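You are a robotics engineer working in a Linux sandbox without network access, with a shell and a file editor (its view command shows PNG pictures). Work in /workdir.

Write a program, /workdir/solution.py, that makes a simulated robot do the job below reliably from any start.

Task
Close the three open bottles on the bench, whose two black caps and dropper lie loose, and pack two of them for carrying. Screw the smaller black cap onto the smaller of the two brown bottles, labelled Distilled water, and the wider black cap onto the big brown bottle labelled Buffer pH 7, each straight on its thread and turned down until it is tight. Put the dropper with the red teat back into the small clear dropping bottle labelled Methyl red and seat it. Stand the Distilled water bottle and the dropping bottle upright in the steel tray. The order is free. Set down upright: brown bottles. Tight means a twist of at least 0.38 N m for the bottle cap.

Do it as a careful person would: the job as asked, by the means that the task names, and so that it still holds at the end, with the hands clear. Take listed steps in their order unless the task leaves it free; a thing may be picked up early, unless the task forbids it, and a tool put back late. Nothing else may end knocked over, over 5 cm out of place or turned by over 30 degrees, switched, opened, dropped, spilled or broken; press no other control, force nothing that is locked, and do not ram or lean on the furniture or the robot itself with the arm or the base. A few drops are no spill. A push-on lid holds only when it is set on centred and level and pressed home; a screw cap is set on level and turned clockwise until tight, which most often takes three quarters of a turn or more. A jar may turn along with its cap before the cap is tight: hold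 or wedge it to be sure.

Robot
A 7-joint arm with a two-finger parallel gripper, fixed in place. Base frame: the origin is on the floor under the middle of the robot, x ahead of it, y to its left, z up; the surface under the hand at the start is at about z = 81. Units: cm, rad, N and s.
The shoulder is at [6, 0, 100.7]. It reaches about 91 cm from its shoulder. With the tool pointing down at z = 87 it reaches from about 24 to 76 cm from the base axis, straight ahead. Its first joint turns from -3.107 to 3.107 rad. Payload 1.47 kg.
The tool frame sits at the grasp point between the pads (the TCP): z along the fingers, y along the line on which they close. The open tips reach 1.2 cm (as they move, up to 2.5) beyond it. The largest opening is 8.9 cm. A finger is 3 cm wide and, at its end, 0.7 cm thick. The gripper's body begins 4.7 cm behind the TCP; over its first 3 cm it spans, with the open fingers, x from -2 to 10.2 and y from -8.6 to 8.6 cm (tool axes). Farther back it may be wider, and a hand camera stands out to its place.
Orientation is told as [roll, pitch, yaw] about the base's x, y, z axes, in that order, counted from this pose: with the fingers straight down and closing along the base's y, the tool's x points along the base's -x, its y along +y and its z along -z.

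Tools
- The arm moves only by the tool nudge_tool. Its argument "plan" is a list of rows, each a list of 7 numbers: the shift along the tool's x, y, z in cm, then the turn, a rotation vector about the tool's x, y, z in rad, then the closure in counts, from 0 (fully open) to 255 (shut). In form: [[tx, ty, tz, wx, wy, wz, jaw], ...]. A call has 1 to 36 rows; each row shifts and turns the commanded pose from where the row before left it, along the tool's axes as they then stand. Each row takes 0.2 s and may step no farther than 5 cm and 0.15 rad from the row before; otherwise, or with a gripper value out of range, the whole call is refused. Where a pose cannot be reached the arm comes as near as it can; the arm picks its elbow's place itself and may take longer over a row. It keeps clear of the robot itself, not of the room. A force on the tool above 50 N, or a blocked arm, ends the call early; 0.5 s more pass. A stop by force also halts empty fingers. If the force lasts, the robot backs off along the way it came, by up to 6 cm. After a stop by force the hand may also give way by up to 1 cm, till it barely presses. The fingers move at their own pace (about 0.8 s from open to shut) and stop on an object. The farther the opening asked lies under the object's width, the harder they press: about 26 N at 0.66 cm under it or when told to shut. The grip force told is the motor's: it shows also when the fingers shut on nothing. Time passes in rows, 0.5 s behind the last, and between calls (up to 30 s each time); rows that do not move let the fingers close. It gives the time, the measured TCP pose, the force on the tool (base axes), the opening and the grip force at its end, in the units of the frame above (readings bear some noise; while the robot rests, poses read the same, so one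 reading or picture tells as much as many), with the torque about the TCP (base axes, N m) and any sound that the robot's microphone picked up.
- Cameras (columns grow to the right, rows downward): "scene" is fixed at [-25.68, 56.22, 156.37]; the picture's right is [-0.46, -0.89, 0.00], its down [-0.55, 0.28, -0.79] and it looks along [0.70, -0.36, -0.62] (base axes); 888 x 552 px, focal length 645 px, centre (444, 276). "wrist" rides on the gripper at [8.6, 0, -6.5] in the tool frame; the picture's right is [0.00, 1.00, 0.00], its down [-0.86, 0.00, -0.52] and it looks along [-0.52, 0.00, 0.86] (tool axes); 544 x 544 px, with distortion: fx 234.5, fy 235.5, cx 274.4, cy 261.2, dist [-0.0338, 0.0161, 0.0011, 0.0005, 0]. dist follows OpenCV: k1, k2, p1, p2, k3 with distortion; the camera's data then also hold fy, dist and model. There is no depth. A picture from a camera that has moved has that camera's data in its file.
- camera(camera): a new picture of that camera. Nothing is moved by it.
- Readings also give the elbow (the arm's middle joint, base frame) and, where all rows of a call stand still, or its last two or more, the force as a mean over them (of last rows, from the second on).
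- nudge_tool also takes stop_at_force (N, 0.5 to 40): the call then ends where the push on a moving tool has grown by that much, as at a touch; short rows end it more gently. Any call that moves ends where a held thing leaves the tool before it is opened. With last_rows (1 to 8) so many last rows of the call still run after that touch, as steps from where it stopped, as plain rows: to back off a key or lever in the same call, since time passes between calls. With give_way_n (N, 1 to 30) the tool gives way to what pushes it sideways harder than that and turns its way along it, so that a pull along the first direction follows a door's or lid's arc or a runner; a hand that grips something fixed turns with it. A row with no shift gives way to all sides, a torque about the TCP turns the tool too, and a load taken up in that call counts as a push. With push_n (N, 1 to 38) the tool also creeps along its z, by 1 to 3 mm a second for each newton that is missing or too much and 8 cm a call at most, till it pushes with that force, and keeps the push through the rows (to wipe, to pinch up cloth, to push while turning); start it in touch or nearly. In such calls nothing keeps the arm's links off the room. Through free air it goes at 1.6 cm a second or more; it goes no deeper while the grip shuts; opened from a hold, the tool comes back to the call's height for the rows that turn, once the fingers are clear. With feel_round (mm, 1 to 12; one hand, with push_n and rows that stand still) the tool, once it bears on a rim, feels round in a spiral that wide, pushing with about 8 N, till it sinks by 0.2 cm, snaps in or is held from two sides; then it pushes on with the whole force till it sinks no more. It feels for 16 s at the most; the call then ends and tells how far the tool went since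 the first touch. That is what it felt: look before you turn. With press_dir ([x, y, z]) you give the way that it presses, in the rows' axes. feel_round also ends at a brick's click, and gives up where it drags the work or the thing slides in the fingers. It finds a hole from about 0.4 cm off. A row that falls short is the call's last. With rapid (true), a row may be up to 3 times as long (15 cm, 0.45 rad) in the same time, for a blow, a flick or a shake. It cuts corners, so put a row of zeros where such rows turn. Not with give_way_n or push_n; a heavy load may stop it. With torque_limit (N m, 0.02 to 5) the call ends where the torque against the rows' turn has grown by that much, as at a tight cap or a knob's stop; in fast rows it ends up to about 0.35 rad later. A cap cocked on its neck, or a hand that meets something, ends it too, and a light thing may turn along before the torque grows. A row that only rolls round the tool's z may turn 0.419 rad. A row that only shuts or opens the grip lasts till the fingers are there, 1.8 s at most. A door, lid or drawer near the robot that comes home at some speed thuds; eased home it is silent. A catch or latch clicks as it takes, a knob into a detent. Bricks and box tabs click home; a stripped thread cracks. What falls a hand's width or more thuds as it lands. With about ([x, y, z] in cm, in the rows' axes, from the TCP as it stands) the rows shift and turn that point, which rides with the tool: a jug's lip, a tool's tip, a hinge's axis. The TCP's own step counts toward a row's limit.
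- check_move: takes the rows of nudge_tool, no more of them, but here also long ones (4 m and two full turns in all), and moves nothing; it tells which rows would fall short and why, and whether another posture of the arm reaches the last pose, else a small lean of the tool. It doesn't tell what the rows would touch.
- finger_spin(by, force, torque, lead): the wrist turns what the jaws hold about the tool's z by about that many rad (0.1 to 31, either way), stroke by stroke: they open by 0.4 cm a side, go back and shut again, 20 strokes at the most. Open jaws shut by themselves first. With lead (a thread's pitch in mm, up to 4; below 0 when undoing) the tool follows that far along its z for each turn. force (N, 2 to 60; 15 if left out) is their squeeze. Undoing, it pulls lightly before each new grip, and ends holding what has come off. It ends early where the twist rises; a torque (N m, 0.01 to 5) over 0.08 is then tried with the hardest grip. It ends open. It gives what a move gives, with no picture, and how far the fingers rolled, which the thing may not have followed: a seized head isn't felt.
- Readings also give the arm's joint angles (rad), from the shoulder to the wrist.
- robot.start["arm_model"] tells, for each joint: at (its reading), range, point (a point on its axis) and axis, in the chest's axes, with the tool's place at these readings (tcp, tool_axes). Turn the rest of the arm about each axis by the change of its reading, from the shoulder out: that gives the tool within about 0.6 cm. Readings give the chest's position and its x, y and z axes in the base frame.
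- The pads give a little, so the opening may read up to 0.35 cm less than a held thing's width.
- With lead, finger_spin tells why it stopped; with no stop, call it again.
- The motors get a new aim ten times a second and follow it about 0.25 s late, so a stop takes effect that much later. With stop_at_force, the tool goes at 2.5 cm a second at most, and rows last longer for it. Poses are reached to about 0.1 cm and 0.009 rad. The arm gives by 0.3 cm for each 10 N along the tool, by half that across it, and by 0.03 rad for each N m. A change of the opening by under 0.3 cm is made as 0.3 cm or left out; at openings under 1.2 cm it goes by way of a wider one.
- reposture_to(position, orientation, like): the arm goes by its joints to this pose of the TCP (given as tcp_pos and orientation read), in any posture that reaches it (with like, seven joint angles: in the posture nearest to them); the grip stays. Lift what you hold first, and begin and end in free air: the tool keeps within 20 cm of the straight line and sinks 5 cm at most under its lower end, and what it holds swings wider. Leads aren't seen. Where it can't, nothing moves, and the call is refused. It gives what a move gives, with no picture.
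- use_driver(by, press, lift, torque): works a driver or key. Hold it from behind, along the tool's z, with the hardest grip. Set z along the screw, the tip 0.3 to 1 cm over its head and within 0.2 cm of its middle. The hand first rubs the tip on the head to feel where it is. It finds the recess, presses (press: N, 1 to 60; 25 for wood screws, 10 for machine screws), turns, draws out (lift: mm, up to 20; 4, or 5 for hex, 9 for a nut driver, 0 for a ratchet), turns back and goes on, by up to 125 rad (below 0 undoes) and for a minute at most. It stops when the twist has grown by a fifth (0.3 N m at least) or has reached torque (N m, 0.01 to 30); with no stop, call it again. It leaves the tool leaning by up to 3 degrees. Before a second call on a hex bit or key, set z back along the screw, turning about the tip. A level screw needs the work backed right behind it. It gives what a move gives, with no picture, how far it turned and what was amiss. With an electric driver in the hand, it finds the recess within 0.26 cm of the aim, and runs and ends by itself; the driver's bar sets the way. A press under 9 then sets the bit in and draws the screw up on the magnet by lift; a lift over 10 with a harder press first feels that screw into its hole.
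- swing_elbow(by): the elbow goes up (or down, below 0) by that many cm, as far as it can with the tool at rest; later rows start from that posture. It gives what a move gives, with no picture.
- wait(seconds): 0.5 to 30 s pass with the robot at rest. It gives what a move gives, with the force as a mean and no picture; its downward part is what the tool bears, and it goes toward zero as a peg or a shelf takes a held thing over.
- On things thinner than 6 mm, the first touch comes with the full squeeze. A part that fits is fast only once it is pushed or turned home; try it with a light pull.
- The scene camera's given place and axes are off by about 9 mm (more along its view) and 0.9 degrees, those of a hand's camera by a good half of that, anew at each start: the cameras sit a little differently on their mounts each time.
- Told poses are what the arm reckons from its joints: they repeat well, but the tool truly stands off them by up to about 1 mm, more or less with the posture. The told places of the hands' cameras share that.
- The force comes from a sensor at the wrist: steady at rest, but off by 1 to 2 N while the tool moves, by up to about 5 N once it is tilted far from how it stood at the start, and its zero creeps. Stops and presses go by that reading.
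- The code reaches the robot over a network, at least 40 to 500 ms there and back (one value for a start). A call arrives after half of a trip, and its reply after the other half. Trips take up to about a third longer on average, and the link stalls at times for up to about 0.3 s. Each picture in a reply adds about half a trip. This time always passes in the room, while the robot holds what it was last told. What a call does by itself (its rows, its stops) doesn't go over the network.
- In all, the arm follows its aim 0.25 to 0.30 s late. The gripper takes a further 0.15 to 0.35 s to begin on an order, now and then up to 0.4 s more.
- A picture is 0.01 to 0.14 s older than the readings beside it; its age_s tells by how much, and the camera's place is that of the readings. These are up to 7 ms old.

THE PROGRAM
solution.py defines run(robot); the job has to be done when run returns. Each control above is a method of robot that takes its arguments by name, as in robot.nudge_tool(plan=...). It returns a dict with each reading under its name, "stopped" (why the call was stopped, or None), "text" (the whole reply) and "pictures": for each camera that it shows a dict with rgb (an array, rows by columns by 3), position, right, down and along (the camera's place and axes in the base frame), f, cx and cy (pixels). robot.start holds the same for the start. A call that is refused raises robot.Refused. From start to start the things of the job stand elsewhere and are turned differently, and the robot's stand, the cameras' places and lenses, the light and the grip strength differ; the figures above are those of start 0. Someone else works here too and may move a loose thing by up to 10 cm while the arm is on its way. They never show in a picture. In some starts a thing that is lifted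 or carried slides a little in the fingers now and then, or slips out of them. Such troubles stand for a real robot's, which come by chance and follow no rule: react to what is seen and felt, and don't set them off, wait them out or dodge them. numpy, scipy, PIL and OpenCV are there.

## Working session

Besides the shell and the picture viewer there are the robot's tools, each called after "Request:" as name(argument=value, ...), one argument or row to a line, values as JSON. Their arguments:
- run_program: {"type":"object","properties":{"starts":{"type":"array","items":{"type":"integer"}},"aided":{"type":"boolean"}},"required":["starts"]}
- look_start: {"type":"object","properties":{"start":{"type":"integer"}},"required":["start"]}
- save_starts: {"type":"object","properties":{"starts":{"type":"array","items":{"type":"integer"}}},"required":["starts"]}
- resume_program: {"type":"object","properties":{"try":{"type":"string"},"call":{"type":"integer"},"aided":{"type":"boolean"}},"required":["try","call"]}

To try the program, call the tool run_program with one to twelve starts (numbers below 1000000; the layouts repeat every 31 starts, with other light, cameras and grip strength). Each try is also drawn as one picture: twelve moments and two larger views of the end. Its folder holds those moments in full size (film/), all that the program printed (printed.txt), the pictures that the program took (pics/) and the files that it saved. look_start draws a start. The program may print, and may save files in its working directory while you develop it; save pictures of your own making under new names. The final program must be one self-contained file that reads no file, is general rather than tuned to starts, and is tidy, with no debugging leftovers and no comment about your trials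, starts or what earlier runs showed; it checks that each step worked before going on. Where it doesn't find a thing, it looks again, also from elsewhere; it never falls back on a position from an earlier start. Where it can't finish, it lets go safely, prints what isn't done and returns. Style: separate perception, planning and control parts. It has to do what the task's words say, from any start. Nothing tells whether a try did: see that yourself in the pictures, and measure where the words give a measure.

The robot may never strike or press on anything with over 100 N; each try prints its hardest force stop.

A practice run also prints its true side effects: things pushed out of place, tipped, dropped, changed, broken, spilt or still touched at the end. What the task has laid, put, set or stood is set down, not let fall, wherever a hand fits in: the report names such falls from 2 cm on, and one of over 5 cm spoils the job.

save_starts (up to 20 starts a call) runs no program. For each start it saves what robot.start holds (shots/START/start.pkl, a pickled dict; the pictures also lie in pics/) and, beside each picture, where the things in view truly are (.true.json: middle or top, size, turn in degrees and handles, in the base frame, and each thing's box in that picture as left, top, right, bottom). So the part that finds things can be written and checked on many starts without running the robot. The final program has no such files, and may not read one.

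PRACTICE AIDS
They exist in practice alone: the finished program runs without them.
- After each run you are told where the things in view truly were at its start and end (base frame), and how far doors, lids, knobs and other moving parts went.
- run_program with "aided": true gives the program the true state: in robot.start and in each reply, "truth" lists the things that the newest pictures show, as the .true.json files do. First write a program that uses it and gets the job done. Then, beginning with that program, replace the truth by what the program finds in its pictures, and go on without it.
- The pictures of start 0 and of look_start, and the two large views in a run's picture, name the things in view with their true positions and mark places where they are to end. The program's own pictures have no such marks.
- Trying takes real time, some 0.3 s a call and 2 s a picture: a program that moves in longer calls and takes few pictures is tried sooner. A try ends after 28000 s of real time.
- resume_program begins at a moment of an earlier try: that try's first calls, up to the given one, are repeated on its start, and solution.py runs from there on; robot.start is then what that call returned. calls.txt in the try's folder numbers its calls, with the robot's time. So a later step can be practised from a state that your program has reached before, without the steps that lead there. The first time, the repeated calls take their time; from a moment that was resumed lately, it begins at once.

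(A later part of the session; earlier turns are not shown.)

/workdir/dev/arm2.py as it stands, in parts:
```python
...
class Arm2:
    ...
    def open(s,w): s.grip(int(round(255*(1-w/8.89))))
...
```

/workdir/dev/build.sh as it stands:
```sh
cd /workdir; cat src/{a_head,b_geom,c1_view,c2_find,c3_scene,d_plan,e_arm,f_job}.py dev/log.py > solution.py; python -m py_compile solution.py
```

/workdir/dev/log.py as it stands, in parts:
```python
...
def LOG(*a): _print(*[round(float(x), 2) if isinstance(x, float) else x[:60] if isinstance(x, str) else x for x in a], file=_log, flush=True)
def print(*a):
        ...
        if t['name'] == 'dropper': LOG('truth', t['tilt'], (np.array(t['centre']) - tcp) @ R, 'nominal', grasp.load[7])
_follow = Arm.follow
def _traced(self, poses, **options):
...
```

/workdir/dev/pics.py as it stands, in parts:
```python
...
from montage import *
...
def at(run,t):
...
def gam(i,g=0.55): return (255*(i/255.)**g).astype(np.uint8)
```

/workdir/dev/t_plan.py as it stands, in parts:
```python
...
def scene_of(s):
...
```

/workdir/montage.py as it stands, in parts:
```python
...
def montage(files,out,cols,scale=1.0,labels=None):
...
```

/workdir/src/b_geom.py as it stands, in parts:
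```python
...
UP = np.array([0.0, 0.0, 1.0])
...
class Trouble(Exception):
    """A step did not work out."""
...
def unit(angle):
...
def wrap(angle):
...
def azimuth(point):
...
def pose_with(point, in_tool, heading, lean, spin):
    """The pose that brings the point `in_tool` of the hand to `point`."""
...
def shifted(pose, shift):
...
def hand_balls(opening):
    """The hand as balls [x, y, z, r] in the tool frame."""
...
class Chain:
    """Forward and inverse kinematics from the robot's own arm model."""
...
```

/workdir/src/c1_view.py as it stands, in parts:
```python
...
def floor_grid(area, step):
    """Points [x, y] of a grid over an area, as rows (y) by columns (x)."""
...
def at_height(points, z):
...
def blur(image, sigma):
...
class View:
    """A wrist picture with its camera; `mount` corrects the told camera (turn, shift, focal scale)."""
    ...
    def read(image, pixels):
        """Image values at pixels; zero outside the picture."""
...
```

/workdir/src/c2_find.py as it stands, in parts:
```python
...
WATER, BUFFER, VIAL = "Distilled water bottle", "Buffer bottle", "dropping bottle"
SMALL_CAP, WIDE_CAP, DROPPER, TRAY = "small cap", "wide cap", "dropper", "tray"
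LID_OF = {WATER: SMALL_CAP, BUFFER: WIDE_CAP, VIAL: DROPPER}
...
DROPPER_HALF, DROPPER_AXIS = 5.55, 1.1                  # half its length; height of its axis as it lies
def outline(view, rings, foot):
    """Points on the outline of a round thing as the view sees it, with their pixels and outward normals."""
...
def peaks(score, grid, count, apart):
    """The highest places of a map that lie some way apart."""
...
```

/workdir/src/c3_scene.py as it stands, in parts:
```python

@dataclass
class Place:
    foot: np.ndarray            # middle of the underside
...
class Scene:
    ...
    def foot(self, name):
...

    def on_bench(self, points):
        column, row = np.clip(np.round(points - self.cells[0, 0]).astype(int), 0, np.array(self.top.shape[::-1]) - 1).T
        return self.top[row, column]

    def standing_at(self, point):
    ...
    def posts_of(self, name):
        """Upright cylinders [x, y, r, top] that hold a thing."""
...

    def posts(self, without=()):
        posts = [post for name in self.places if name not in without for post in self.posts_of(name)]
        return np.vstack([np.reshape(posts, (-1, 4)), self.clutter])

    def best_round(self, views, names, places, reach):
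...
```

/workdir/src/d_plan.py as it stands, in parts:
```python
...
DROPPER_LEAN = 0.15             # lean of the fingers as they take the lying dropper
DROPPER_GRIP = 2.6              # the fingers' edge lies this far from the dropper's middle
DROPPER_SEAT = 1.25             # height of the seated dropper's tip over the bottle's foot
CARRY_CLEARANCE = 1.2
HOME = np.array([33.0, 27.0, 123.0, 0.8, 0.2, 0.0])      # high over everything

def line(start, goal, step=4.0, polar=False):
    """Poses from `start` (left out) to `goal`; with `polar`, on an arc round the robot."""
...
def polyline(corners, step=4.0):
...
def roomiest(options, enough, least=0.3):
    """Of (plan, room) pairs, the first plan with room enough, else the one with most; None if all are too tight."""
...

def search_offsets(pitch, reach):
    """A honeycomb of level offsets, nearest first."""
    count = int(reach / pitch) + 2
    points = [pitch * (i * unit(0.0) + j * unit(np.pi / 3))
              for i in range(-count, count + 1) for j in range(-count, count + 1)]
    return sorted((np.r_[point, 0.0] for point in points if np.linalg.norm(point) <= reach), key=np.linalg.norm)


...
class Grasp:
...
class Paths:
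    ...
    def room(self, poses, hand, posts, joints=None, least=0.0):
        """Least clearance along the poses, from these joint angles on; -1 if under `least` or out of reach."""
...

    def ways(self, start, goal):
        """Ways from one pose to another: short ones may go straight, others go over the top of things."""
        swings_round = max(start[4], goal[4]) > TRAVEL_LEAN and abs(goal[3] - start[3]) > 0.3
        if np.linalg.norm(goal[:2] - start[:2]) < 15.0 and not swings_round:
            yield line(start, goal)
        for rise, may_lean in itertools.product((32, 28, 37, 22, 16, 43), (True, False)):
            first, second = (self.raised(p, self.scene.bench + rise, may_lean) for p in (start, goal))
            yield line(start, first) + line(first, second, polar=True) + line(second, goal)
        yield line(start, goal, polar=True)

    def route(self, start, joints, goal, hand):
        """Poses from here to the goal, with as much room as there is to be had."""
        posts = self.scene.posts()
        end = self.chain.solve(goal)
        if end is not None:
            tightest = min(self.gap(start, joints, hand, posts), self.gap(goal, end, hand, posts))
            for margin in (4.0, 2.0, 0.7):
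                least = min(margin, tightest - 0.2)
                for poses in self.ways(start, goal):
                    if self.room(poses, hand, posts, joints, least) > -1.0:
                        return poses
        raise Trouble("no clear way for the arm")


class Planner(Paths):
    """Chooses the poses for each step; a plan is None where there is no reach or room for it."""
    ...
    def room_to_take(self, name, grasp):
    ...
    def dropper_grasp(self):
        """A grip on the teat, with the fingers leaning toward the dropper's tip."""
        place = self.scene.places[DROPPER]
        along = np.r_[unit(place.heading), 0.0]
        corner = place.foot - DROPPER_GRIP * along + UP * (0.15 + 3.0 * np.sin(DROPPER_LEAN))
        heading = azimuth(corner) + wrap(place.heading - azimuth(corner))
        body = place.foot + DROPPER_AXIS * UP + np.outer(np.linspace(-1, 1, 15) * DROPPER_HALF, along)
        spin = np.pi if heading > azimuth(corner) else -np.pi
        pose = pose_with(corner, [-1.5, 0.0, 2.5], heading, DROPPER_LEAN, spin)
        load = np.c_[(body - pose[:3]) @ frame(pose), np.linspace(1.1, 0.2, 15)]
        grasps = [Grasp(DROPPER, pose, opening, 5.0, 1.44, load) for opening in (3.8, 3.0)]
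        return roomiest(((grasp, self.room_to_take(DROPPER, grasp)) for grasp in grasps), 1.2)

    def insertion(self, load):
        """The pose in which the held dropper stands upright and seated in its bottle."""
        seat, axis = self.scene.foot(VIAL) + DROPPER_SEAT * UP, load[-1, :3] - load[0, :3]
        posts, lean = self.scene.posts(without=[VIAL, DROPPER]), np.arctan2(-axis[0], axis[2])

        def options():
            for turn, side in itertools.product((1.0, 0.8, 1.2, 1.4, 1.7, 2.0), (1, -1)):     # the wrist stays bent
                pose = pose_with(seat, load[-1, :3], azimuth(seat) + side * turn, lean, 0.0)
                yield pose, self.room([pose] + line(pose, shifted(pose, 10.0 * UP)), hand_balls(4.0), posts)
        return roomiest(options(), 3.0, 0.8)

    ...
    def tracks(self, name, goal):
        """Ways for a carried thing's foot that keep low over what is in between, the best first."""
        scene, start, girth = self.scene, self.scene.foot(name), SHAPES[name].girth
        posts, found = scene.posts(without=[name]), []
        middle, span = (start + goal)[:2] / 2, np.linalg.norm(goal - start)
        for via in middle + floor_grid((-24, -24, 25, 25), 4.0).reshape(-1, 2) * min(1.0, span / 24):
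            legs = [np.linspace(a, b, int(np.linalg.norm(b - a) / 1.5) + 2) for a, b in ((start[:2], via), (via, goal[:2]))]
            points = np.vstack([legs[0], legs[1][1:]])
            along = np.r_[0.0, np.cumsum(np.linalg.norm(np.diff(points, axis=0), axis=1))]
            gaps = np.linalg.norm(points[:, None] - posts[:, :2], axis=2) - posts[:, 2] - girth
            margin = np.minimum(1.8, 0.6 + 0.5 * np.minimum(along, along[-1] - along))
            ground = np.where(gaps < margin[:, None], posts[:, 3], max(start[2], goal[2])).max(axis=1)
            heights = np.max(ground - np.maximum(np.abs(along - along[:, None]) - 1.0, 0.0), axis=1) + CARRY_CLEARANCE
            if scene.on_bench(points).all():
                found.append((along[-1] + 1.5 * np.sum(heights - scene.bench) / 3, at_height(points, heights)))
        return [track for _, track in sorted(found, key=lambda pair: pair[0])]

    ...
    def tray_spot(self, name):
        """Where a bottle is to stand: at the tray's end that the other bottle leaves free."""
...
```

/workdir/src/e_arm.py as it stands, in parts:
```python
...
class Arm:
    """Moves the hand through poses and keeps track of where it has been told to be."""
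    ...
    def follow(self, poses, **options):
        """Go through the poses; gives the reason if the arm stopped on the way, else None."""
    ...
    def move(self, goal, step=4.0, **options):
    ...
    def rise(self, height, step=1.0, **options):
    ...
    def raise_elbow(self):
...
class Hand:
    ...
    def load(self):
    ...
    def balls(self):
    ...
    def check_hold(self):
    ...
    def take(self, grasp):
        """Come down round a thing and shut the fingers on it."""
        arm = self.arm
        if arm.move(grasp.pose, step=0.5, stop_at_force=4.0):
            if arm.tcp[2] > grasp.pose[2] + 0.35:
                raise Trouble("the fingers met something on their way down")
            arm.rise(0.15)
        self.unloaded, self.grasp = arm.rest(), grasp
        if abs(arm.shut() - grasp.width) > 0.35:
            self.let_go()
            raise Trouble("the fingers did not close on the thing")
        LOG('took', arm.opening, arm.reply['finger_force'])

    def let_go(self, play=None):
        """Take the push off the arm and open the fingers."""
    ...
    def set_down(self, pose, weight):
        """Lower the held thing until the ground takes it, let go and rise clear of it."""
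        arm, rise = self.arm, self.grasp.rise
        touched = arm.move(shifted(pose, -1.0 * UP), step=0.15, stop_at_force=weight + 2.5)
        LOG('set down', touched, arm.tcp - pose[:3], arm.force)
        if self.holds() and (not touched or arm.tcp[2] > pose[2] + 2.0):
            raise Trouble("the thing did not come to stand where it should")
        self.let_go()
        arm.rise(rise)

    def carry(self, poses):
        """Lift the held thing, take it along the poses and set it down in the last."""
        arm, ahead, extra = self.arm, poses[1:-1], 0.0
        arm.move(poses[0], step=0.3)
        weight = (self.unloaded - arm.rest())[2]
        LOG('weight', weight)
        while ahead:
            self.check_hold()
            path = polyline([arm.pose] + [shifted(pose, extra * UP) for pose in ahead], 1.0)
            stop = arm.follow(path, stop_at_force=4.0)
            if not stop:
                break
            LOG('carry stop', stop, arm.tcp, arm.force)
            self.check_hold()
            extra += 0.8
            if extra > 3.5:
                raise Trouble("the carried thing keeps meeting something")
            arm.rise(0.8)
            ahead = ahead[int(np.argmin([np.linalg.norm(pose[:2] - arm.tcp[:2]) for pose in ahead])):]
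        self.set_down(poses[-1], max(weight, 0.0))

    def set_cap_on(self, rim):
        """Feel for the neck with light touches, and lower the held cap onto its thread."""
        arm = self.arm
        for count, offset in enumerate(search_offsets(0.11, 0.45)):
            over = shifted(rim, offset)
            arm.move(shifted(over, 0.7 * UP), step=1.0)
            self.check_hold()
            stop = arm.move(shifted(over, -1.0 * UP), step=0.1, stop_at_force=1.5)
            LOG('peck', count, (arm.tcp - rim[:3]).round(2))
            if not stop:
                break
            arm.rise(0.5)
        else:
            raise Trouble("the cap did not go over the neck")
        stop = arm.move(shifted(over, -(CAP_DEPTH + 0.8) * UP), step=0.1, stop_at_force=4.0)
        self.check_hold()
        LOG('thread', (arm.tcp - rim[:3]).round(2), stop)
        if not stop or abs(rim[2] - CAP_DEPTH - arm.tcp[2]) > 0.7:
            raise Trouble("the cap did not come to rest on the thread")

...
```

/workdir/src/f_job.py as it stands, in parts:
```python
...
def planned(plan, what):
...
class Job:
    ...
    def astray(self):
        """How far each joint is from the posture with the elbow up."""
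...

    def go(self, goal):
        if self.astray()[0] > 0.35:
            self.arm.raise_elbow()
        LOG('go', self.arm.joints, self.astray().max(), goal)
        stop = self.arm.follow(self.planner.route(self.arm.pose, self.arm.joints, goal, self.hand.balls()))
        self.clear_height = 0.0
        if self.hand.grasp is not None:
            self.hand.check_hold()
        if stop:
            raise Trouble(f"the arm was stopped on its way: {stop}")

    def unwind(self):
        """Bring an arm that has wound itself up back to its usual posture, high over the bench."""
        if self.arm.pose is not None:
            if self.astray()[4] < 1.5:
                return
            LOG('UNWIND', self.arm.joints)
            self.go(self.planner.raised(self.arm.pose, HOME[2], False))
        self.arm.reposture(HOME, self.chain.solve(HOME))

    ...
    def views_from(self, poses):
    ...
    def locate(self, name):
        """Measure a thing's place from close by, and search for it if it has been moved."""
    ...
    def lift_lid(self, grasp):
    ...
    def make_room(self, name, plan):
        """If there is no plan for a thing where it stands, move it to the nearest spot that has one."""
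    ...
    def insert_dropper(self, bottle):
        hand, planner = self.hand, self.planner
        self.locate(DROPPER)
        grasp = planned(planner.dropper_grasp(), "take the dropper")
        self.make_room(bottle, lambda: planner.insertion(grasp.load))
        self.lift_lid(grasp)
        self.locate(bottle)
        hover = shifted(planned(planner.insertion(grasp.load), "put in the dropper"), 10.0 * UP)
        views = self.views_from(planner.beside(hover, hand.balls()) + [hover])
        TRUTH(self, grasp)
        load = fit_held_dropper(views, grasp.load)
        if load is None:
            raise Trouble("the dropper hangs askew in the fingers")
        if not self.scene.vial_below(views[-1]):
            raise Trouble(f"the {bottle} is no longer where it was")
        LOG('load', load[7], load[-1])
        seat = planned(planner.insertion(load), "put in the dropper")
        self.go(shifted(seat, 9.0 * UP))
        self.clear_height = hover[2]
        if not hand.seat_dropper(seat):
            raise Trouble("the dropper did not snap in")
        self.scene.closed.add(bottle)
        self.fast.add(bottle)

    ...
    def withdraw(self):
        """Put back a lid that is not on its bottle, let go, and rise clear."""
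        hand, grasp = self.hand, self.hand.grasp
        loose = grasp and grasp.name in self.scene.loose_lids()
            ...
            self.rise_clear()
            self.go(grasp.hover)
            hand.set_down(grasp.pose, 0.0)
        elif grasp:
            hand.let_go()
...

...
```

Request:
resume_program(
  try="035_start102",
  call=143,
  aided=true,
)

```text
start 102: the program ran to its end; ended at 316 s after 1 calls; force stops 0; side effects: stock solution/cap is still touched; picture: runs/037_start102/film.png
truly, at the start (base frame, cm): reagent bottle middle [63.2, 10.6, 90.6], turned 149.0 degrees; reagent bottle middle [14.8, 42.4, 92.3], turned 129.0 degrees; dropping bottle middle [37.5, 27.9, 85.2], turned 101.0 degrees; steel tray top [46.7, 41.0, 81.3], turned -45.0 degrees; dropper middle [27.3, 27.3, 82.1], turned -45.0 degrees; bottle cap middle [43.1, 44.5, 82.7], turned -45.0 degrees; steel tray middle [46.7, 41.0, 83.1], turned -45.0 degrees; bottle cap middle [49.5, 38.2, 82.7], turned -45.0 degrees
truly, at the end (base frame, cm): reagent bottle middle [63.4, 10.8, 90.6], turned 137.0 degrees; reagent bottle middle [14.8, 42.4, 92.3], turned 129.0 degrees; dropping bottle middle [37.5, 27.9, 85.2], turned 101.0 degrees; steel tray top [46.7, 41.0, 81.3], turned -45.0 degrees; bottle cap middle [15.0, 42.4, 107.1], turned 164.0 degrees; dropper middle [27.3, 27.3, 82.1], turned -45.0 degrees; stirrer plate stir dial middle [7.7, 69.2, 86.0], turned to 0.0 degrees (shut 0.0, open 180.0); sponge middle [-7.1, 60.8, 82.6]; bath beaker middle [36.1, 67.2, 87.3], turned -75.0 degrees; steel tray middle [46.7, 41.0, 83.1], turned -45.0 degrees; stirrer plate heat dial middle [1.3, 75.5, 86.0], turned to 270.0 degrees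 (shut 270.0, open 0.0)
truly, parts that move: stirrer plate stir dial turns from 0 (shut) to 180 (open) degrees: 0 at the start, 0 to 0 on the way, 0 at the end; end cupboard right drawer slides from 0 (shut) to 360 (open) mm: 0 at the start, 0 to 0 on the way, 0 at the end; end socket cover turns from 0 (shut) to 140 (open) degrees: -0 at the start, -0 to -0 on the way, -0 at the end; stirrer plate heat dial turns from 270 (shut) to 0 (open) degrees: 270 at the start, 270 to 270 on the way, 270 at the end
314.7 reagent bottle [ 0.09  0.07 16.19] {'centre': [14.8, 42.4, 92.3], 'size': [10.0, 10.0, 22.7], 'yaw': 129.0, 'tilt': 0, 'foot_top_z': [81.0, 103.7]}
314.7 bottle cap [-0.08 -0.04  1.39] {'centre': [15.0, 42.4, 107.1], 'size': [4.3, 4.3, 2.7], 'yaw': 164.0, 'tilt': 0, 'foot_top_z': [105.8, 108.5]}
```

```bash
cd /workdir && python - <<'E'
import sys; sys.path.insert(0,'dev')
from pics import *
ims=[]
for s,ts in (('69',(102.5,106.7,112.5,116.6)),('69',(737.9,743.3,747.7,750.7)),('69',(1191.1,1195.2,1199.7,1202.7)),('102',(301.8,305.9,310.4,314.7))):
    ims+=[gam(cv2.imread(at(f'035_start{s}',t))[230:440,170:380],0.45) for t in ts]
montage(ims,'view/a.png',4,1.4)
E
```

```text
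(no output)
```

View /workdir/view/a.png

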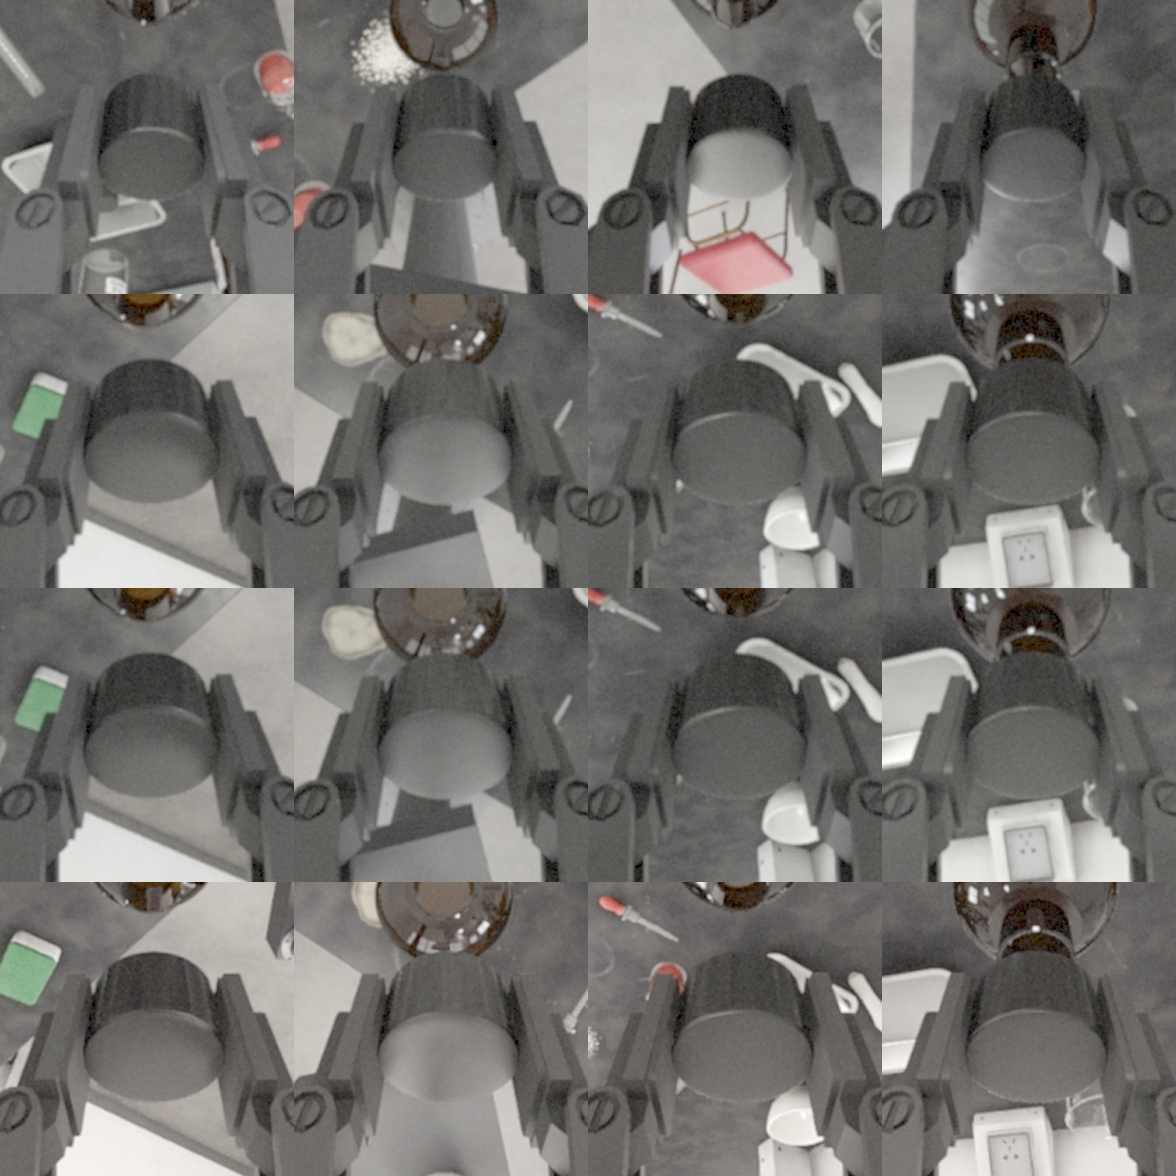

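```bash
cd /workdir && cat > dev/t_peck.py <<'E'
import sys,glob,re,numpy as np,cv2
sys.path.insert(0,'/workdir'); from montage import montage
ims=[];lab=[]
for f in sorted(sum((glob.glob(f'runs/{r}*/log.txt') for r in sys.argv[1:]),[])):
    series=[]
    for l in open(f):
        if l.startswith('peck'):
            n=int(l.split()[1]); v=np.array(l[l.index('[')+1:l.index(']')].split(),float)
            if n==0: series.append([])
            series[-1].append(v)
    for S in series:
        S=np.array(S); print(f[5:17],len(S),S[-1],np.round(np.percentile(S[:,2],[0,10,50,100]),2))
        if len(S)>8:
            im=np.full((400,400,3),255,np.uint8)
            for k,(x,y,z) in enumerate(S):
                p=(int(200+x*380),int(200-y*380)); cv2.circle(im,p,3,(0,0,255) if z>-0.6 else (0,160,0),-1); cv2.putText(im,'%d'%round(-z*100),(p[0]+3,p[1]-3),0,0.33,(0,0,0),1)
            ims.append(im); lab.append(f[5:17])
if ims: montage(ims,'view/a.png',3,1.0,lab)
E
python dev/t_peck.py 025 030 035
```

```text
025_start101 1 [ 0.03 -0.01 -0.97] [-0.97 -0.97 -0.97 -0.97]
025_start101 1 [ 0.03  0.06 -0.85] [-0.85 -0.85 -0.85 -0.85]
025_start102 2 [-0.05  0.12 -0.9 ] [-0.9  -0.84 -0.58 -0.26]
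025_start103 3 [ 0.08 -0.18 -0.96] [-0.96 -0.77 -0.03  0.  ]
025_start103 5 [-0.09 -0.09 -0.96] [-0.96 -0.6  -0.05 -0.04]
025_start104 1 [-0.01  0.02 -0.91] [-0.91 -0.91 -0.91 -0.91]
025_start104 6 [ 0.06  0.08 -0.94] [-0.94 -0.53 -0.12 -0.12]
025_start105 1 [-0.08 -0.   -0.89] [-0.89 -0.89 -0.89 -0.89]
025_start105 1 [ 0.02  0.01 -0.93] [-0.93 -0.93 -0.93 -0.93]
025_start106 7 [ 0.12  0.03 -0.95] [-0.95 -0.44 -0.09 -0.06]
025_start106 4 [-0.08  0.01 -0.9 ] [-0.9  -0.66 -0.1  -0.08]
030_start102 1 [ 0.01 -0.   -0.91] [-0.91 -0.91 -0.91 -0.91]
030_start102 4 [-0.12  0.01 -0.95] [-0.95 -0.7  -0.11 -0.08]
030_start105 5 [-0.02 -0.09 -0.93] [-0.93 -0.6  -0.1  -0.1 ]
030_start105 7 [ 0.08  0.   -0.93] [-0.93 -0.43 -0.09 -0.07]
030_start65/ 1 [-0.03  0.03 -0.9 ] [-0.9 -0.9 -0.9 -0.9]
030_start65/ 12 [ 0.16  0.03 -0.91] [-0.91 -0.18 -0.16 -0.15]
030_start69/ 1 [ 0.01  0.05 -0.89] [-0.89 -0.89 -0.89 -0.89]
030_start69/ 4 [-0.11 -0.   -0.91] [-0.91 -0.71 -0.24 -0.23]
035_start102 2 [-0.07  0.13 -0.96] [-0.96 -0.87 -0.51 -0.07]
035_start102 61 [ 0.44  0.02 -0.35] [-0.36 -0.33 -0.07 -0.04]
035_start102 1 [-0.05  0.02 -0.89] [-0.89 -0.89 -0.89 -0.89]
035_start69/ 61 [ 0.48  0.05 -0.05] [-0.06 -0.05 -0.04 -0.01]
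035_start69/ 1 [ 0.02  0.04 -0.98] [-0.98 -0.98 -0.98 -0.98]
035_start69/ 61 [ 0.48  0.05 -0.12] [-0.17 -0.15 -0.13 -0.08]
035_start69/ 61 [ 0.48 -0.02 -0.18] [-0.22 -0.2  -0.18 -0.1 ]
035_start69/ 1 [-0.06 -0.02 -0.93] [-0.93 -0.93 -0.93 -0.93]
```

View /workdir/view/a.png

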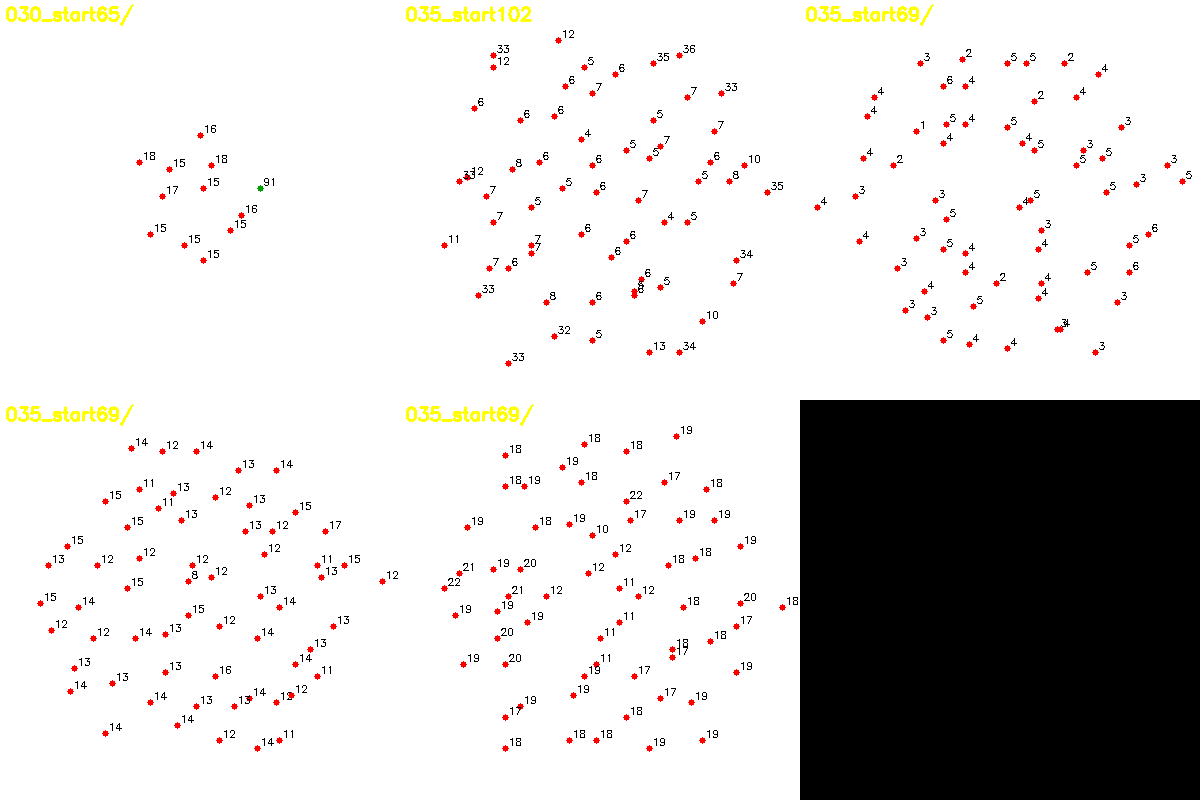

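```bash
cd /workdir && awk '$2>725 && $2<745' runs/030_start102/calls.txt | tr '\n' ';'; cat > solution.py <<'E'
import numpy as np
from scipy.spatial.transform import Rotation
def run(robot):
    def show(s):
        R=Rotation.from_euler('xyz',s['orientation']).as_matrix()@np.diag([-1,1,-1.]); tcp=np.array(s['tcp_pos'])
        for t in robot.camera(camera='wrist')['truth']:
            if t['name']=='dropper': print(s['t'],tcp[2],s['width'],s['stopped'] if 'stopped' in s else '',((np.array(t['centre'])-tcp)@R).round(2),t['centre'],t['tilt'])
        return R
    R=show(robot.start)
    for k in range(9):
        s=robot.nudge_tool(plan=[[*map(float,R.T@[0,0,0.5]),0,0,0,255]]*6); show(s)
        if s['width']<0.5: break
E
```

```text
310 726.4 s nudge_tool;311 726.7 s camera;312 731.0 s nudge_tool;313 732.4 s wait;314 734.3 s nudge_tool;315 736.2 s nudge_tool;316 738.3 s nudge_tool;317 740.0 s nudge_tool;
```

Request:
resume_program(
  try="030_start102",
  call=315,
  aided=true,
)

```text
start 102: the program ran to its end; ended at 744 s after 7 calls; force stops 0; side effects: dropping bottle/cap is still touched; picture: runs/038_start102/film.png
truly, at the start (base frame, cm): reagent bottle middle [63.2, 10.6, 90.6], turned 149.0 degrees; reagent bottle middle [14.8, 42.4, 92.3], turned 129.0 degrees; dropping bottle middle [37.5, 27.9, 85.2], turned 101.0 degrees; steel tray top [46.7, 41.0, 81.3], turned -45.0 degrees; dropper middle [27.3, 27.3, 82.1], turned -45.0 degrees; bottle cap middle [43.1, 44.5, 82.7], turned -45.0 degrees; steel tray middle [46.7, 41.0, 83.1], turned -45.0 degrees; bottle cap middle [49.5, 38.2, 82.7], turned -45.0 degrees
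truly, at the end (base frame, cm): reagent bottle middle [43.8, 44.0, 91.0], turned 172.0 degrees; reagent bottle middle [14.9, 42.4, 92.3], turned 134.0 degrees; dropping bottle middle [37.0, 28.7, 85.2], turned 98.0 degrees; steel tray top [46.7, 41.0, 81.3], turned -45.0 degrees; bottle cap middle [14.9, 42.4, 102.7], turned -95.0 degrees; dropper middle [11.3, 18.2, 74.8], turned -70.0 degrees; bottle cap middle [43.8, 44.0, 99.5], turned 130.0 degrees; steel tray middle [46.7, 41.0, 83.1], turned -45.0 degrees; end cupboard right drawer middle [32.3, 39.2, 63.2], slid to 0.0 (shut 0.0, open 36.0); porcelain pestle middle [47.4, 57.3, 82.3], turned -45.0 degrees; comparison tube middle [66.5, 18.7, 82.1], turned -135.0 degrees
truly, parts that move: stirrer plate stir dial turns from 0 (shut) to 180 (open) degrees: 0 at the start, 0 to 0 on the way, 0 at the end; end cupboard right drawer slides from 0 (shut) to 360 (open) mm: 0 at the start, 0 to 0 on the way, 0 at the end; end socket cover turns from 0 (shut) to 140 (open) degrees: -0 at the start, -0 to -0 on the way, -0 at the end; stirrer plate heat dial turns from 270 (shut) to 0 (open) degrees: 270 at the start, 270 to 270 on the way, 270 at the end
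736.2 88.81 1.4 None [-4.1   0.14  2.64] [27.2, 27.4, 86.8] 83
738.9 91.81 1.4 None [-4.13  0.12  2.66] [27.2, 27.4, 89.8] 83
741.6 94.77 0.96 None [ 9.65  2.24 12.77] [17.1, 20.4, 80.7] 142
742.9 94.8 0.0 stopped in row 1: the held thing left the tool; the commanded pose is now the measured one [16.14  4.8  17.78] [11.3, 18.2, 74.8] 82
```

```bash
cd /workdir && cat > solution.py <<'E'
import numpy as np
from scipy.spatial.transform import Rotation
def run(robot):
    def show(s):
        R=Rotation.from_euler('xyz',s['orientation']).as_matrix()@np.diag([-1,1,-1.]); tcp=np.array(s['tcp_pos'])
        for t in robot.camera(camera='wrist')['truth']:
            if t['name']=='dropper': print(s['t'],tcp[2],s['width'],s['finger_force'],(s.get('stopped') or '')[:50],((np.array(t['centre'])-tcp)@R).round(2),t['centre'],t['tilt'])
        return R
    R=show(robot.start)
    show(robot.wait(seconds=15))
    for k in range(12):
        s=robot.nudge_tool(plan=[[*map(float,R.T@[0,0,0.4]),0,0,0,255]]*2); show(s)
        if s['width']<0.5: break
E
```

```text
(no output)
```

Request:
resume_program(
  try="030_start102",
  call=315,
  aided=true,
)

```text
start 102: the program ran to its end; ended at 776 s after 27 calls; force stops 0; side effects: dropping bottle/cap is still touched; picture: runs/039_start102/film.png
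truly, at the start (base frame, cm): reagent bottle middle [63.2, 10.6, 90.6], turned 149.0 degrees; reagent bottle middle [14.8, 42.4, 92.3], turned 129.0 degrees; dropping bottle middle [37.5, 27.9, 85.2], turned 101.0 degrees; steel tray top [46.7, 41.0, 81.3], turned -45.0 degrees; dropper middle [27.3, 27.3, 82.1], turned -45.0 degrees; bottle cap middle [43.1, 44.5, 82.7], turned -45.0 degrees; steel tray middle [46.7, 41.0, 83.1], turned -45.0 degrees; bottle cap middle [49.5, 38.2, 82.7], turned -45.0 degrees
truly, at the end (base frame, cm): reagent bottle middle [43.8, 44.0, 91.0], turned 172.0 degrees; reagent bottle middle [14.9, 42.4, 92.3], turned 134.0 degrees; dropping bottle middle [37.0, 28.7, 85.2], turned 98.0 degrees; steel tray top [46.7, 41.0, 81.3], turned -45.0 degrees; dropper middle [24.3, 24.2, 91.5], turned -55.0 degrees; bottle cap middle [43.8, 44.0, 99.5], turned 130.0 degrees; steel tray middle [46.7, 41.0, 83.1], turned -45.0 degrees; end cupboard right drawer middle [32.3, 39.2, 63.2], slid to 0.0 (shut 0.0, open 36.0); porcelain pestle middle [47.4, 57.3, 82.3], turned -45.0 degrees
truly, parts that move: end cupboard right drawer slides from 0 (shut) to 360 (open) mm: 0 at the start, 0 to 0 on the way, 0 at the end
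736.2 88.81 1.4 28.4  [-4.    0.07  2.83] [27.2, 27.3, 86.6] 79
752.6 88.79 1.4 27.7  [-4.01  0.08  2.82] [27.2, 27.3, 86.6] 79
754.5 89.61 1.4 27.5  [-4.01  0.05  2.84] [27.2, 27.3, 87.4] 79
756.4 90.48 1.4 28.0  [-3.97  0.03  2.91] [27.2, 27.3, 88.2] 79
758.2 91.16 1.4 28.4  [-4.    0.07  2.89] [27.2, 27.3, 88.9] 79
760.1 92.09 1.4 28.0  [-4.04 -0.05  2.93] [27.3, 27.3, 89.8] 79
761.9 92.81 1.4 28.4  [-4.04 -0.02  2.84] [27.3, 27.3, 90.6] 79
763.8 93.72 1.4 28.2  [-4.02  0.05  2.85] [27.2, 27.3, 91.5] 79
765.7 94.47 1.4 0.3  [0.96 0.   6.9 ] [24.2, 24.2, 87.5] 2
767.5 95.25 1.4 28.1  [ 0.97 -0.01  6.88] [24.2, 24.2, 88.3] 2
769.4 96.05 1.4 28.4  [ 0.93 -0.08  6.89] [24.3, 24.2, 89.1] 2
771.2 96.89 1.4 28.0  [ 0.92 -0.07  6.93] [24.3, 24.2, 89.9] 2
773.1 97.73 1.4 27.8  [ 0.92 -0.06  6.87] [24.3, 24.2, 90.8] 2
775.0 98.51 1.4 27.8  [ 0.89 -0.04  6.85] [24.3, 24.3, 91.6] 2
```

```bash
cd /workdir && python - <<'E'
p='src/c3_scene.py'; s=open(p).read()
s=s.replace('''    def posts(self, without=()):
        posts = [post for name in self.places if name not in without for post in self.posts_of(name)]
        return np.vstack([np.reshape(posts, (-1, 4)), self.clutter])
''','''    def posts(self, without=(), headroom=0.0):
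        """Everything that stands on the bench; the things of the job count as taller by `headroom`."""
        posts = [post for name in self.places if name not in without for post in self.posts_of(name)]
        return np.vstack([np.reshape(posts, (-1, 4)) + [0.0, 0.0, 0.0, headroom], self.clutter])
''')
s=s.replace('''    def on_bench(self, points):
        column, row = np.clip(np.round(points - self.cells[0, 0]).astype(int), 0, np.array(self.top.shape[::-1]) - 1).T
        return self.top[row, column]
''','''    def from_edge(self, points):
        """How far points [x, y] lie inside the bench top's outline."""
        inside = cv2.distanceTransform(self.top.astype(np.uint8), cv2.DIST_L2, 5)
        return View.read(inside, points - self.cells[0, 0])
''')
open(p,'w').write(s)

p='src/d_plan.py'; s=open(p).read()
a=s.index("def search_offsets"); b=s.index("@dataclass\nclass Grasp")
s=s[:a]+'''def likeliest_offset(misses):
    """Where the neck most likely is, given the level offsets at which the cap has met the rim."""
    offsets = floor_grid((-0.6, -0.6, 0.61, 0.61), 0.02)
    chance = (1 + np.sum(offsets ** 2, axis=2) / 0.3 ** 2) ** -4.0
    for miss in misses:
        chance *= 1 - 0.9 * np.exp(-(np.linalg.norm(offsets - miss, axis=2) / 0.07) ** 4)
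    return np.r_[peaks(blur(chance, 2.0), offsets, 1, 0.0)[0], 0.0]


def dropper_load():
    """The gripped dropper as balls in the tool frame, from its teat to its tip."""
    sin, cos = np.sin(DROPPER_LEAN), np.cos(DROPPER_LEAN)
    along, up = np.array([-cos, 0.0, sin]), np.array([-sin, 0.0, -cos])
    middle = [-1.5, 0.0, 2.5] + DROPPER_GRIP * along + (DROPPER_AXIS - 0.15 - 3.0 * sin) * up
    return np.c_[middle + np.outer(np.linspace(-DROPPER_HALF, DROPPER_HALF, 15), along), np.linspace(1.1, 0.2, 15)]


'''+s[b:]
a=s.index("        place = self.scene.places[DROPPER]\n"); b=s.index("    def insertion")
s=s[:a]+'''        middle, load = self.scene.foot(DROPPER) + DROPPER_AXIS * UP, dropper_load()
        toward_tip = self.scene.places[DROPPER].heading
        outward = azimuth(middle[:2] - DROPPER_GRIP * unit(toward_tip))
        turn = wrap(toward_tip - outward)
        pose = pose_with(middle, load[len(load) // 2, :3], outward + turn, DROPPER_LEAN, np.copysign(np.pi, turn))
        grasps = [Grasp(DROPPER, pose, opening, 6.0, 1.44, load) for opening in (3.8, 3.0)]
        return roomiest(((grasp, self.room_to_take(DROPPER, grasp)) for grasp in grasps), 1.2)

    def inward(self, pose, hand):
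        """The pose moved level, as far from the bench's edge as it takes for a dropped thing to stay on it."""
        shifts, posts = at_height(floor_grid((-16, -16, 17, 17), 2.0).reshape(-1, 2), 0.0), self.scene.posts()
        gains = np.minimum(self.scene.from_edge(pose[:2] + shifts[:, :2]), 16.0) - 0.3 * np.linalg.norm(shifts, axis=1)
        for shift in shifts[np.argsort(-gains)]:
            goal = shifted(pose, shift)
            way = line(pose, goal, 2.0) + line(goal, shifted(goal, 14.0 * UP))
            if not shift.any() or self.room(way, hand, posts, least=1.2) > 0:
                return goal

    def lead_in(self, grasp, hand):
        """The pose from which a lid is put back; a dropper comes in on a slope, so that its tip trails."""
        if grasp.name != DROPPER:
            return grasp.hover
        poses = [shifted(grasp.pose, np.r_[ahead * unit(grasp.pose[3]), 11.0]) for ahead in (9.0, 6.0, 3.0)]
        ways = ((pose, self.room(line(grasp.hover, pose), hand, self.scene.posts())) for pose in poses)
        slope = roomiest(ways, 1.0)
        return shifted(grasp.pose, 11.0 * UP) if slope is None else slope

'''+s[b:]
s=s.replace("posts, found = scene.posts(without=[name]), []","posts, found = scene.posts(without=[name], headroom=SLIDE_ROOM), []")
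s=s.replace("if scene.on_bench(points).all():","if np.all(scene.from_edge(points) > 0.5):")
s=s.replace("CARRY_CLEARANCE = 1.2\n","CARRY_CLEARANCE = 1.3           # a carried bottle's foot keeps this far over the ground\nSLIDE_ROOM = 1.6                # and this much more over the tray's rim, in case it slides in the fingers\n")
s=s.replace('''    def ways(self, start, goal):''','''    def ways(self, start, goal, rises):''').replace("itertools.product((32, 28, 37, 22, 16, 43), (True, False))","itertools.product(rises, (True, False))")
s=s.replace('''    def route(self, start, joints, goal, hand):
        """Poses from here to the goal, with as much room as there is to be had."""
        posts = self.scene.posts()
''','''    def route(self, start, joints, goal, hand, low=False):
        """Poses from here to the goal, with as much room as there is to be had."""
        posts, rises = self.scene.posts(), (20, 24, 28, 32, 37, 16, 43) if low else (32, 28, 37, 22, 16, 43)
''').replace("self.ways(start, goal):","self.ways(start, goal, rises):")
open(p,'w').write(s)

p='src/e_arm.py'; s=open(p).read()
s=s.replace('''        arm = self.arm
        for count, offset in enumerate(search_offsets(0.11, 0.45)):
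            over = shifted(rim, offset)
''','''        arm, misses = self.arm, []
        for count in range(50):
            over = shifted(rim, likeliest_offset(misses))
''').replace('''                break
            arm.rise(0.5)
''','''                break
            misses.append(arm.tcp[:2] - rim[:2])
            arm.rise(0.5)
''')
s=s.replace("arm.tcp[2] > pose[2] + 2.0):","arm.tcp[2] > pose[2] + 2.6):")
s=s.replace('''    def carry(self, poses):''','''    def put_back(self):
        """Lay the held lid down where it was taken, let go and rise clear of it."""
        arm, grasp = self.arm, self.grasp
        if not arm.move(shifted(grasp.pose, 1.0 * UP), step=0.5, stop_at_force=12.0):
            arm.move(shifted(grasp.pose, -1.0 * UP), step=0.15, stop_at_force=2.5)
        LOG('put back', arm.tcp - grasp.pose[:3], arm.force)
        self.let_go()
        arm.rise(grasp.rise)

    def carry(self, poses):''')
open(p,'w').write(s)

p='src/f_job.py'; s=open(p).read()
a=s.index("    def go(self, goal):"); b=s.index("    def unwind")
s=s[:a]+'''    def go(self, goal):
        """Move through free air; the dropper goes low and slowly."""
        arm, hand = self.arm, self.hand
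        if self.astray()[0] > 0.35:
            arm.raise_elbow()
        LOG('go', arm.joints, self.astray().max(), goal)
        gently = hand.grasp is not None and hand.grasp.name == DROPPER
        poses = self.planner.route(arm.pose, arm.joints, goal, hand.balls(), low=gently)
        stop = arm.follow(polyline([arm.pose] + poses, 1.5) if gently else poses)
        self.clear_height = 0.0
        if hand.grasp is not None:
            hand.check_hold()
        if stop:
            raise Trouble(f"the arm was stopped on its way: {stop}")

'''+s[b:]
a=s.index("        hand, planner = self.hand, self.planner\n        self.locate(DROPPER)"); b=s.index("        views = self.views_from(planner.beside")
s=s[:a]+'''        arm, hand, planner = self.arm, self.hand, self.planner
        self.make_room(bottle, lambda: planner.insertion(dropper_load()))
        self.locate(bottle)
        self.locate(DROPPER)
        grasp = planned(planner.dropper_grasp(), "take the dropper")
        hover = shifted(planned(planner.insertion(grasp.load), "put in the dropper"), 10.0 * UP)
        self.lift_lid(grasp)
        arm.move(planner.inward(arm.pose, hand.balls()), step=1.0)
        LOG('inward', arm.tcp - grasp.pose[:3], self.scene.from_edge(np.array([grasp.pose[:2], arm.tcp[:2]])))
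        hand.check_hold()
'''+s[b:]
s=s.replace('''            self.go(grasp.hover)
            hand.set_down(grasp.pose, 0.0)
''','''            self.go(self.planner.lead_in(grasp, hand.balls()))
            hand.put_back()
''')
open(p,'w').write(s)
p='dev/log.py'; s=open(p).read(); s=s[:s.index("_follow = Arm.follow")]; open(p,'w').write(s)
E
bash dev/build.sh; cat > dev/t_search.py <<'E'
exec(open('dev/t_plan.py').read().split("if __name__")[0])
print(dropper_load()[[0,7,14]])
rng=np.random.default_rng(0)
for cap in (0.05,0.07):
  for r in (0.05,0.12,0.2,0.28,0.35):
    N=[]
    for k in range(25):
        t=r*unit(rng.uniform(0,7)); m=[]
        for n in range(60):
            p=likeliest_offset(m)[:2]+rng.normal(0,0.035,2)
            if np.linalg.norm(p-t)<cap: break
            m.append(p)
        N.append(len(m))
    print(cap,r,np.percentile(N,[50,90,100]),np.mean(np.array(N)>=50))
for s in range(31):
    st=pickle.load(open(f'shots/{s}/start.pkl','rb')); ch=Chain(st); sc=scene_of(s); pl=Planner(ch,sc)
    for b in (WATER,BUFFER): sc.closed.add(b); del sc.places[LID_OF[b]]
    sc.places[WATER]=Place(pl.tray_spot(WATER))
    g=pl.dropper_grasp(); hand=np.vstack([hand_balls(1.44),g.load]); del sc.places[DROPPER]; t=time.time()
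    i=pl.inward(g.hover,hand); print(s,s in S,(i-g.hover)[:2],sc.from_edge(np.array([g.pose[:2],i[:2]])),(pl.lead_in(g,hand)-g.pose)[:3],'%.1f'%(time.time()-t))
E
python dev/t_search.py
```

```text
[[ 1.34  0.    1.56  1.1 ]
 [-4.15  0.    2.39  0.65]
 [-9.63  0.    3.22  0.2 ]]
0.05 0.05 [ 2. 52. 60.] 0.12
0.05 0.12 [ 6.  39.2 60. ] 0.04
0.05 0.2 [14. 41. 60.] 0.08
0.05 0.28 [32.  56.8 60. ] 0.2
0.05 0.35 [57. 60. 60.] 0.68
0.07 0.05 [ 0.   1.6 10. ] 0.0
0.07 0.12 [ 5.   9.6 17. ] 0.0
0.07 0.2 [12.  17.2 27. ] 0.0
0.07 0.28 [27. 39. 45.] 0.0
0.07 0.35 [51. 60. 60.] 0.6
0 True [8. 8.] [ 4.49 15.69] [ 6.34  6.38 11.  ] 0.0
1 True [8. 8.] [ 4.59 15.79] [ 6.34  6.38 11.  ] 0.0
2 True [8. 8.] [ 4.66 15.86] [ 6.41  6.32 11.  ] 0.0
3 True [8. 8.] [ 5.25 16.45] [ 6.34  6.38 11.  ] 0.0
4 True [8. 8.] [ 4.52 15.72] [ 6.34  6.38 11.  ] 0.0
5 True [8. 8.] [ 4.52 15.72] [ 6.34  6.38 11.  ] 0.0
6 True [8. 8.] [ 4.54 15.74] [ 6.34  6.38 11.  ] 0.0
7 True [8. 8.] [ 5.85 16.79] [ 6.34  6.38 11.  ] 0.0
8 True [8. 8.] [ 5.25 16.45] [ 6.34  6.38 11.  ] 0.0
9 True [8. 8.] [ 4.42 15.62] [ 6.34  6.38 11.  ] 0.0
10 True [8. 8.] [ 4.36 15.56] [ 6.34  6.38 11.  ] 0.0
11 True [8. 8.] [ 4.59 15.79] [ 6.34  6.38 11.  ] 0.0
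12 False [8. 6.] [ 6.63 16.43] [ 6.36  6.36 11.  ] 0.0
13 True [8. 8.] [ 4.52 15.72] [ 6.34  6.38 11.  ] 0.0
14 True [8. 8.] [ 4.3 15.5] [ 6.34  6.38 11.  ] 0.1
15 True [14.  6.] [ 2.33 16.33] [ 6.34  6.38 11.  ] 0.1
16 False [8. 6.] [ 6.65 16.45] [ 6.36  6.36 11.  ] 0.0
17 False [8. 6.] [ 6.65 16.45] [ 6.36  6.36 11.  ] 0.0
18 False [8. 8.] [ 4.97 16.17] [ 6.36  6.36 11.  ] 0.0
19 False [8. 6.] [ 6.56 16.36] [ 6.36  6.36 11.  ] 0.0
20 False [8. 6.] [ 6.65 16.45] [ 6.36  6.36 11.  ] 0.0
21 False [8. 6.] [ 6.56 16.36] [ 6.36  6.36 11.  ] 0.0
22 False [8. 6.] [ 6.5 16.3] [ 6.36  6.36 11.  ] 0.0
23 False [8. 8.] [ 5.04 16.24] [ 6.36  6.36 11.  ] 0.0
24 False [8. 6.] [ 6.65 16.45] [ 6.36  6.36 11.  ] 0.0
25 False [8. 6.] [ 6.63 16.43] [ 6.36  6.36 11.  ] 0.0
26 False [8. 6.] [ 6.59 16.39] [ 6.36  6.36 11.  ] 0.0
27 False [8. 6.] [ 6.65 16.45] [ 6.36  6.36 11.  ] 0.0
28 False [8. 6.] [ 6.59 16.39] [ 6.36  6.36 11.  ] 0.0
29 False [8. 6.] [ 6.59 16.39] [ 6.36  6.36 11.  ] 0.0
30 False [8. 8.] [ 5.  16.2] [ 6.36  6.36 11.  ] 0.0
```

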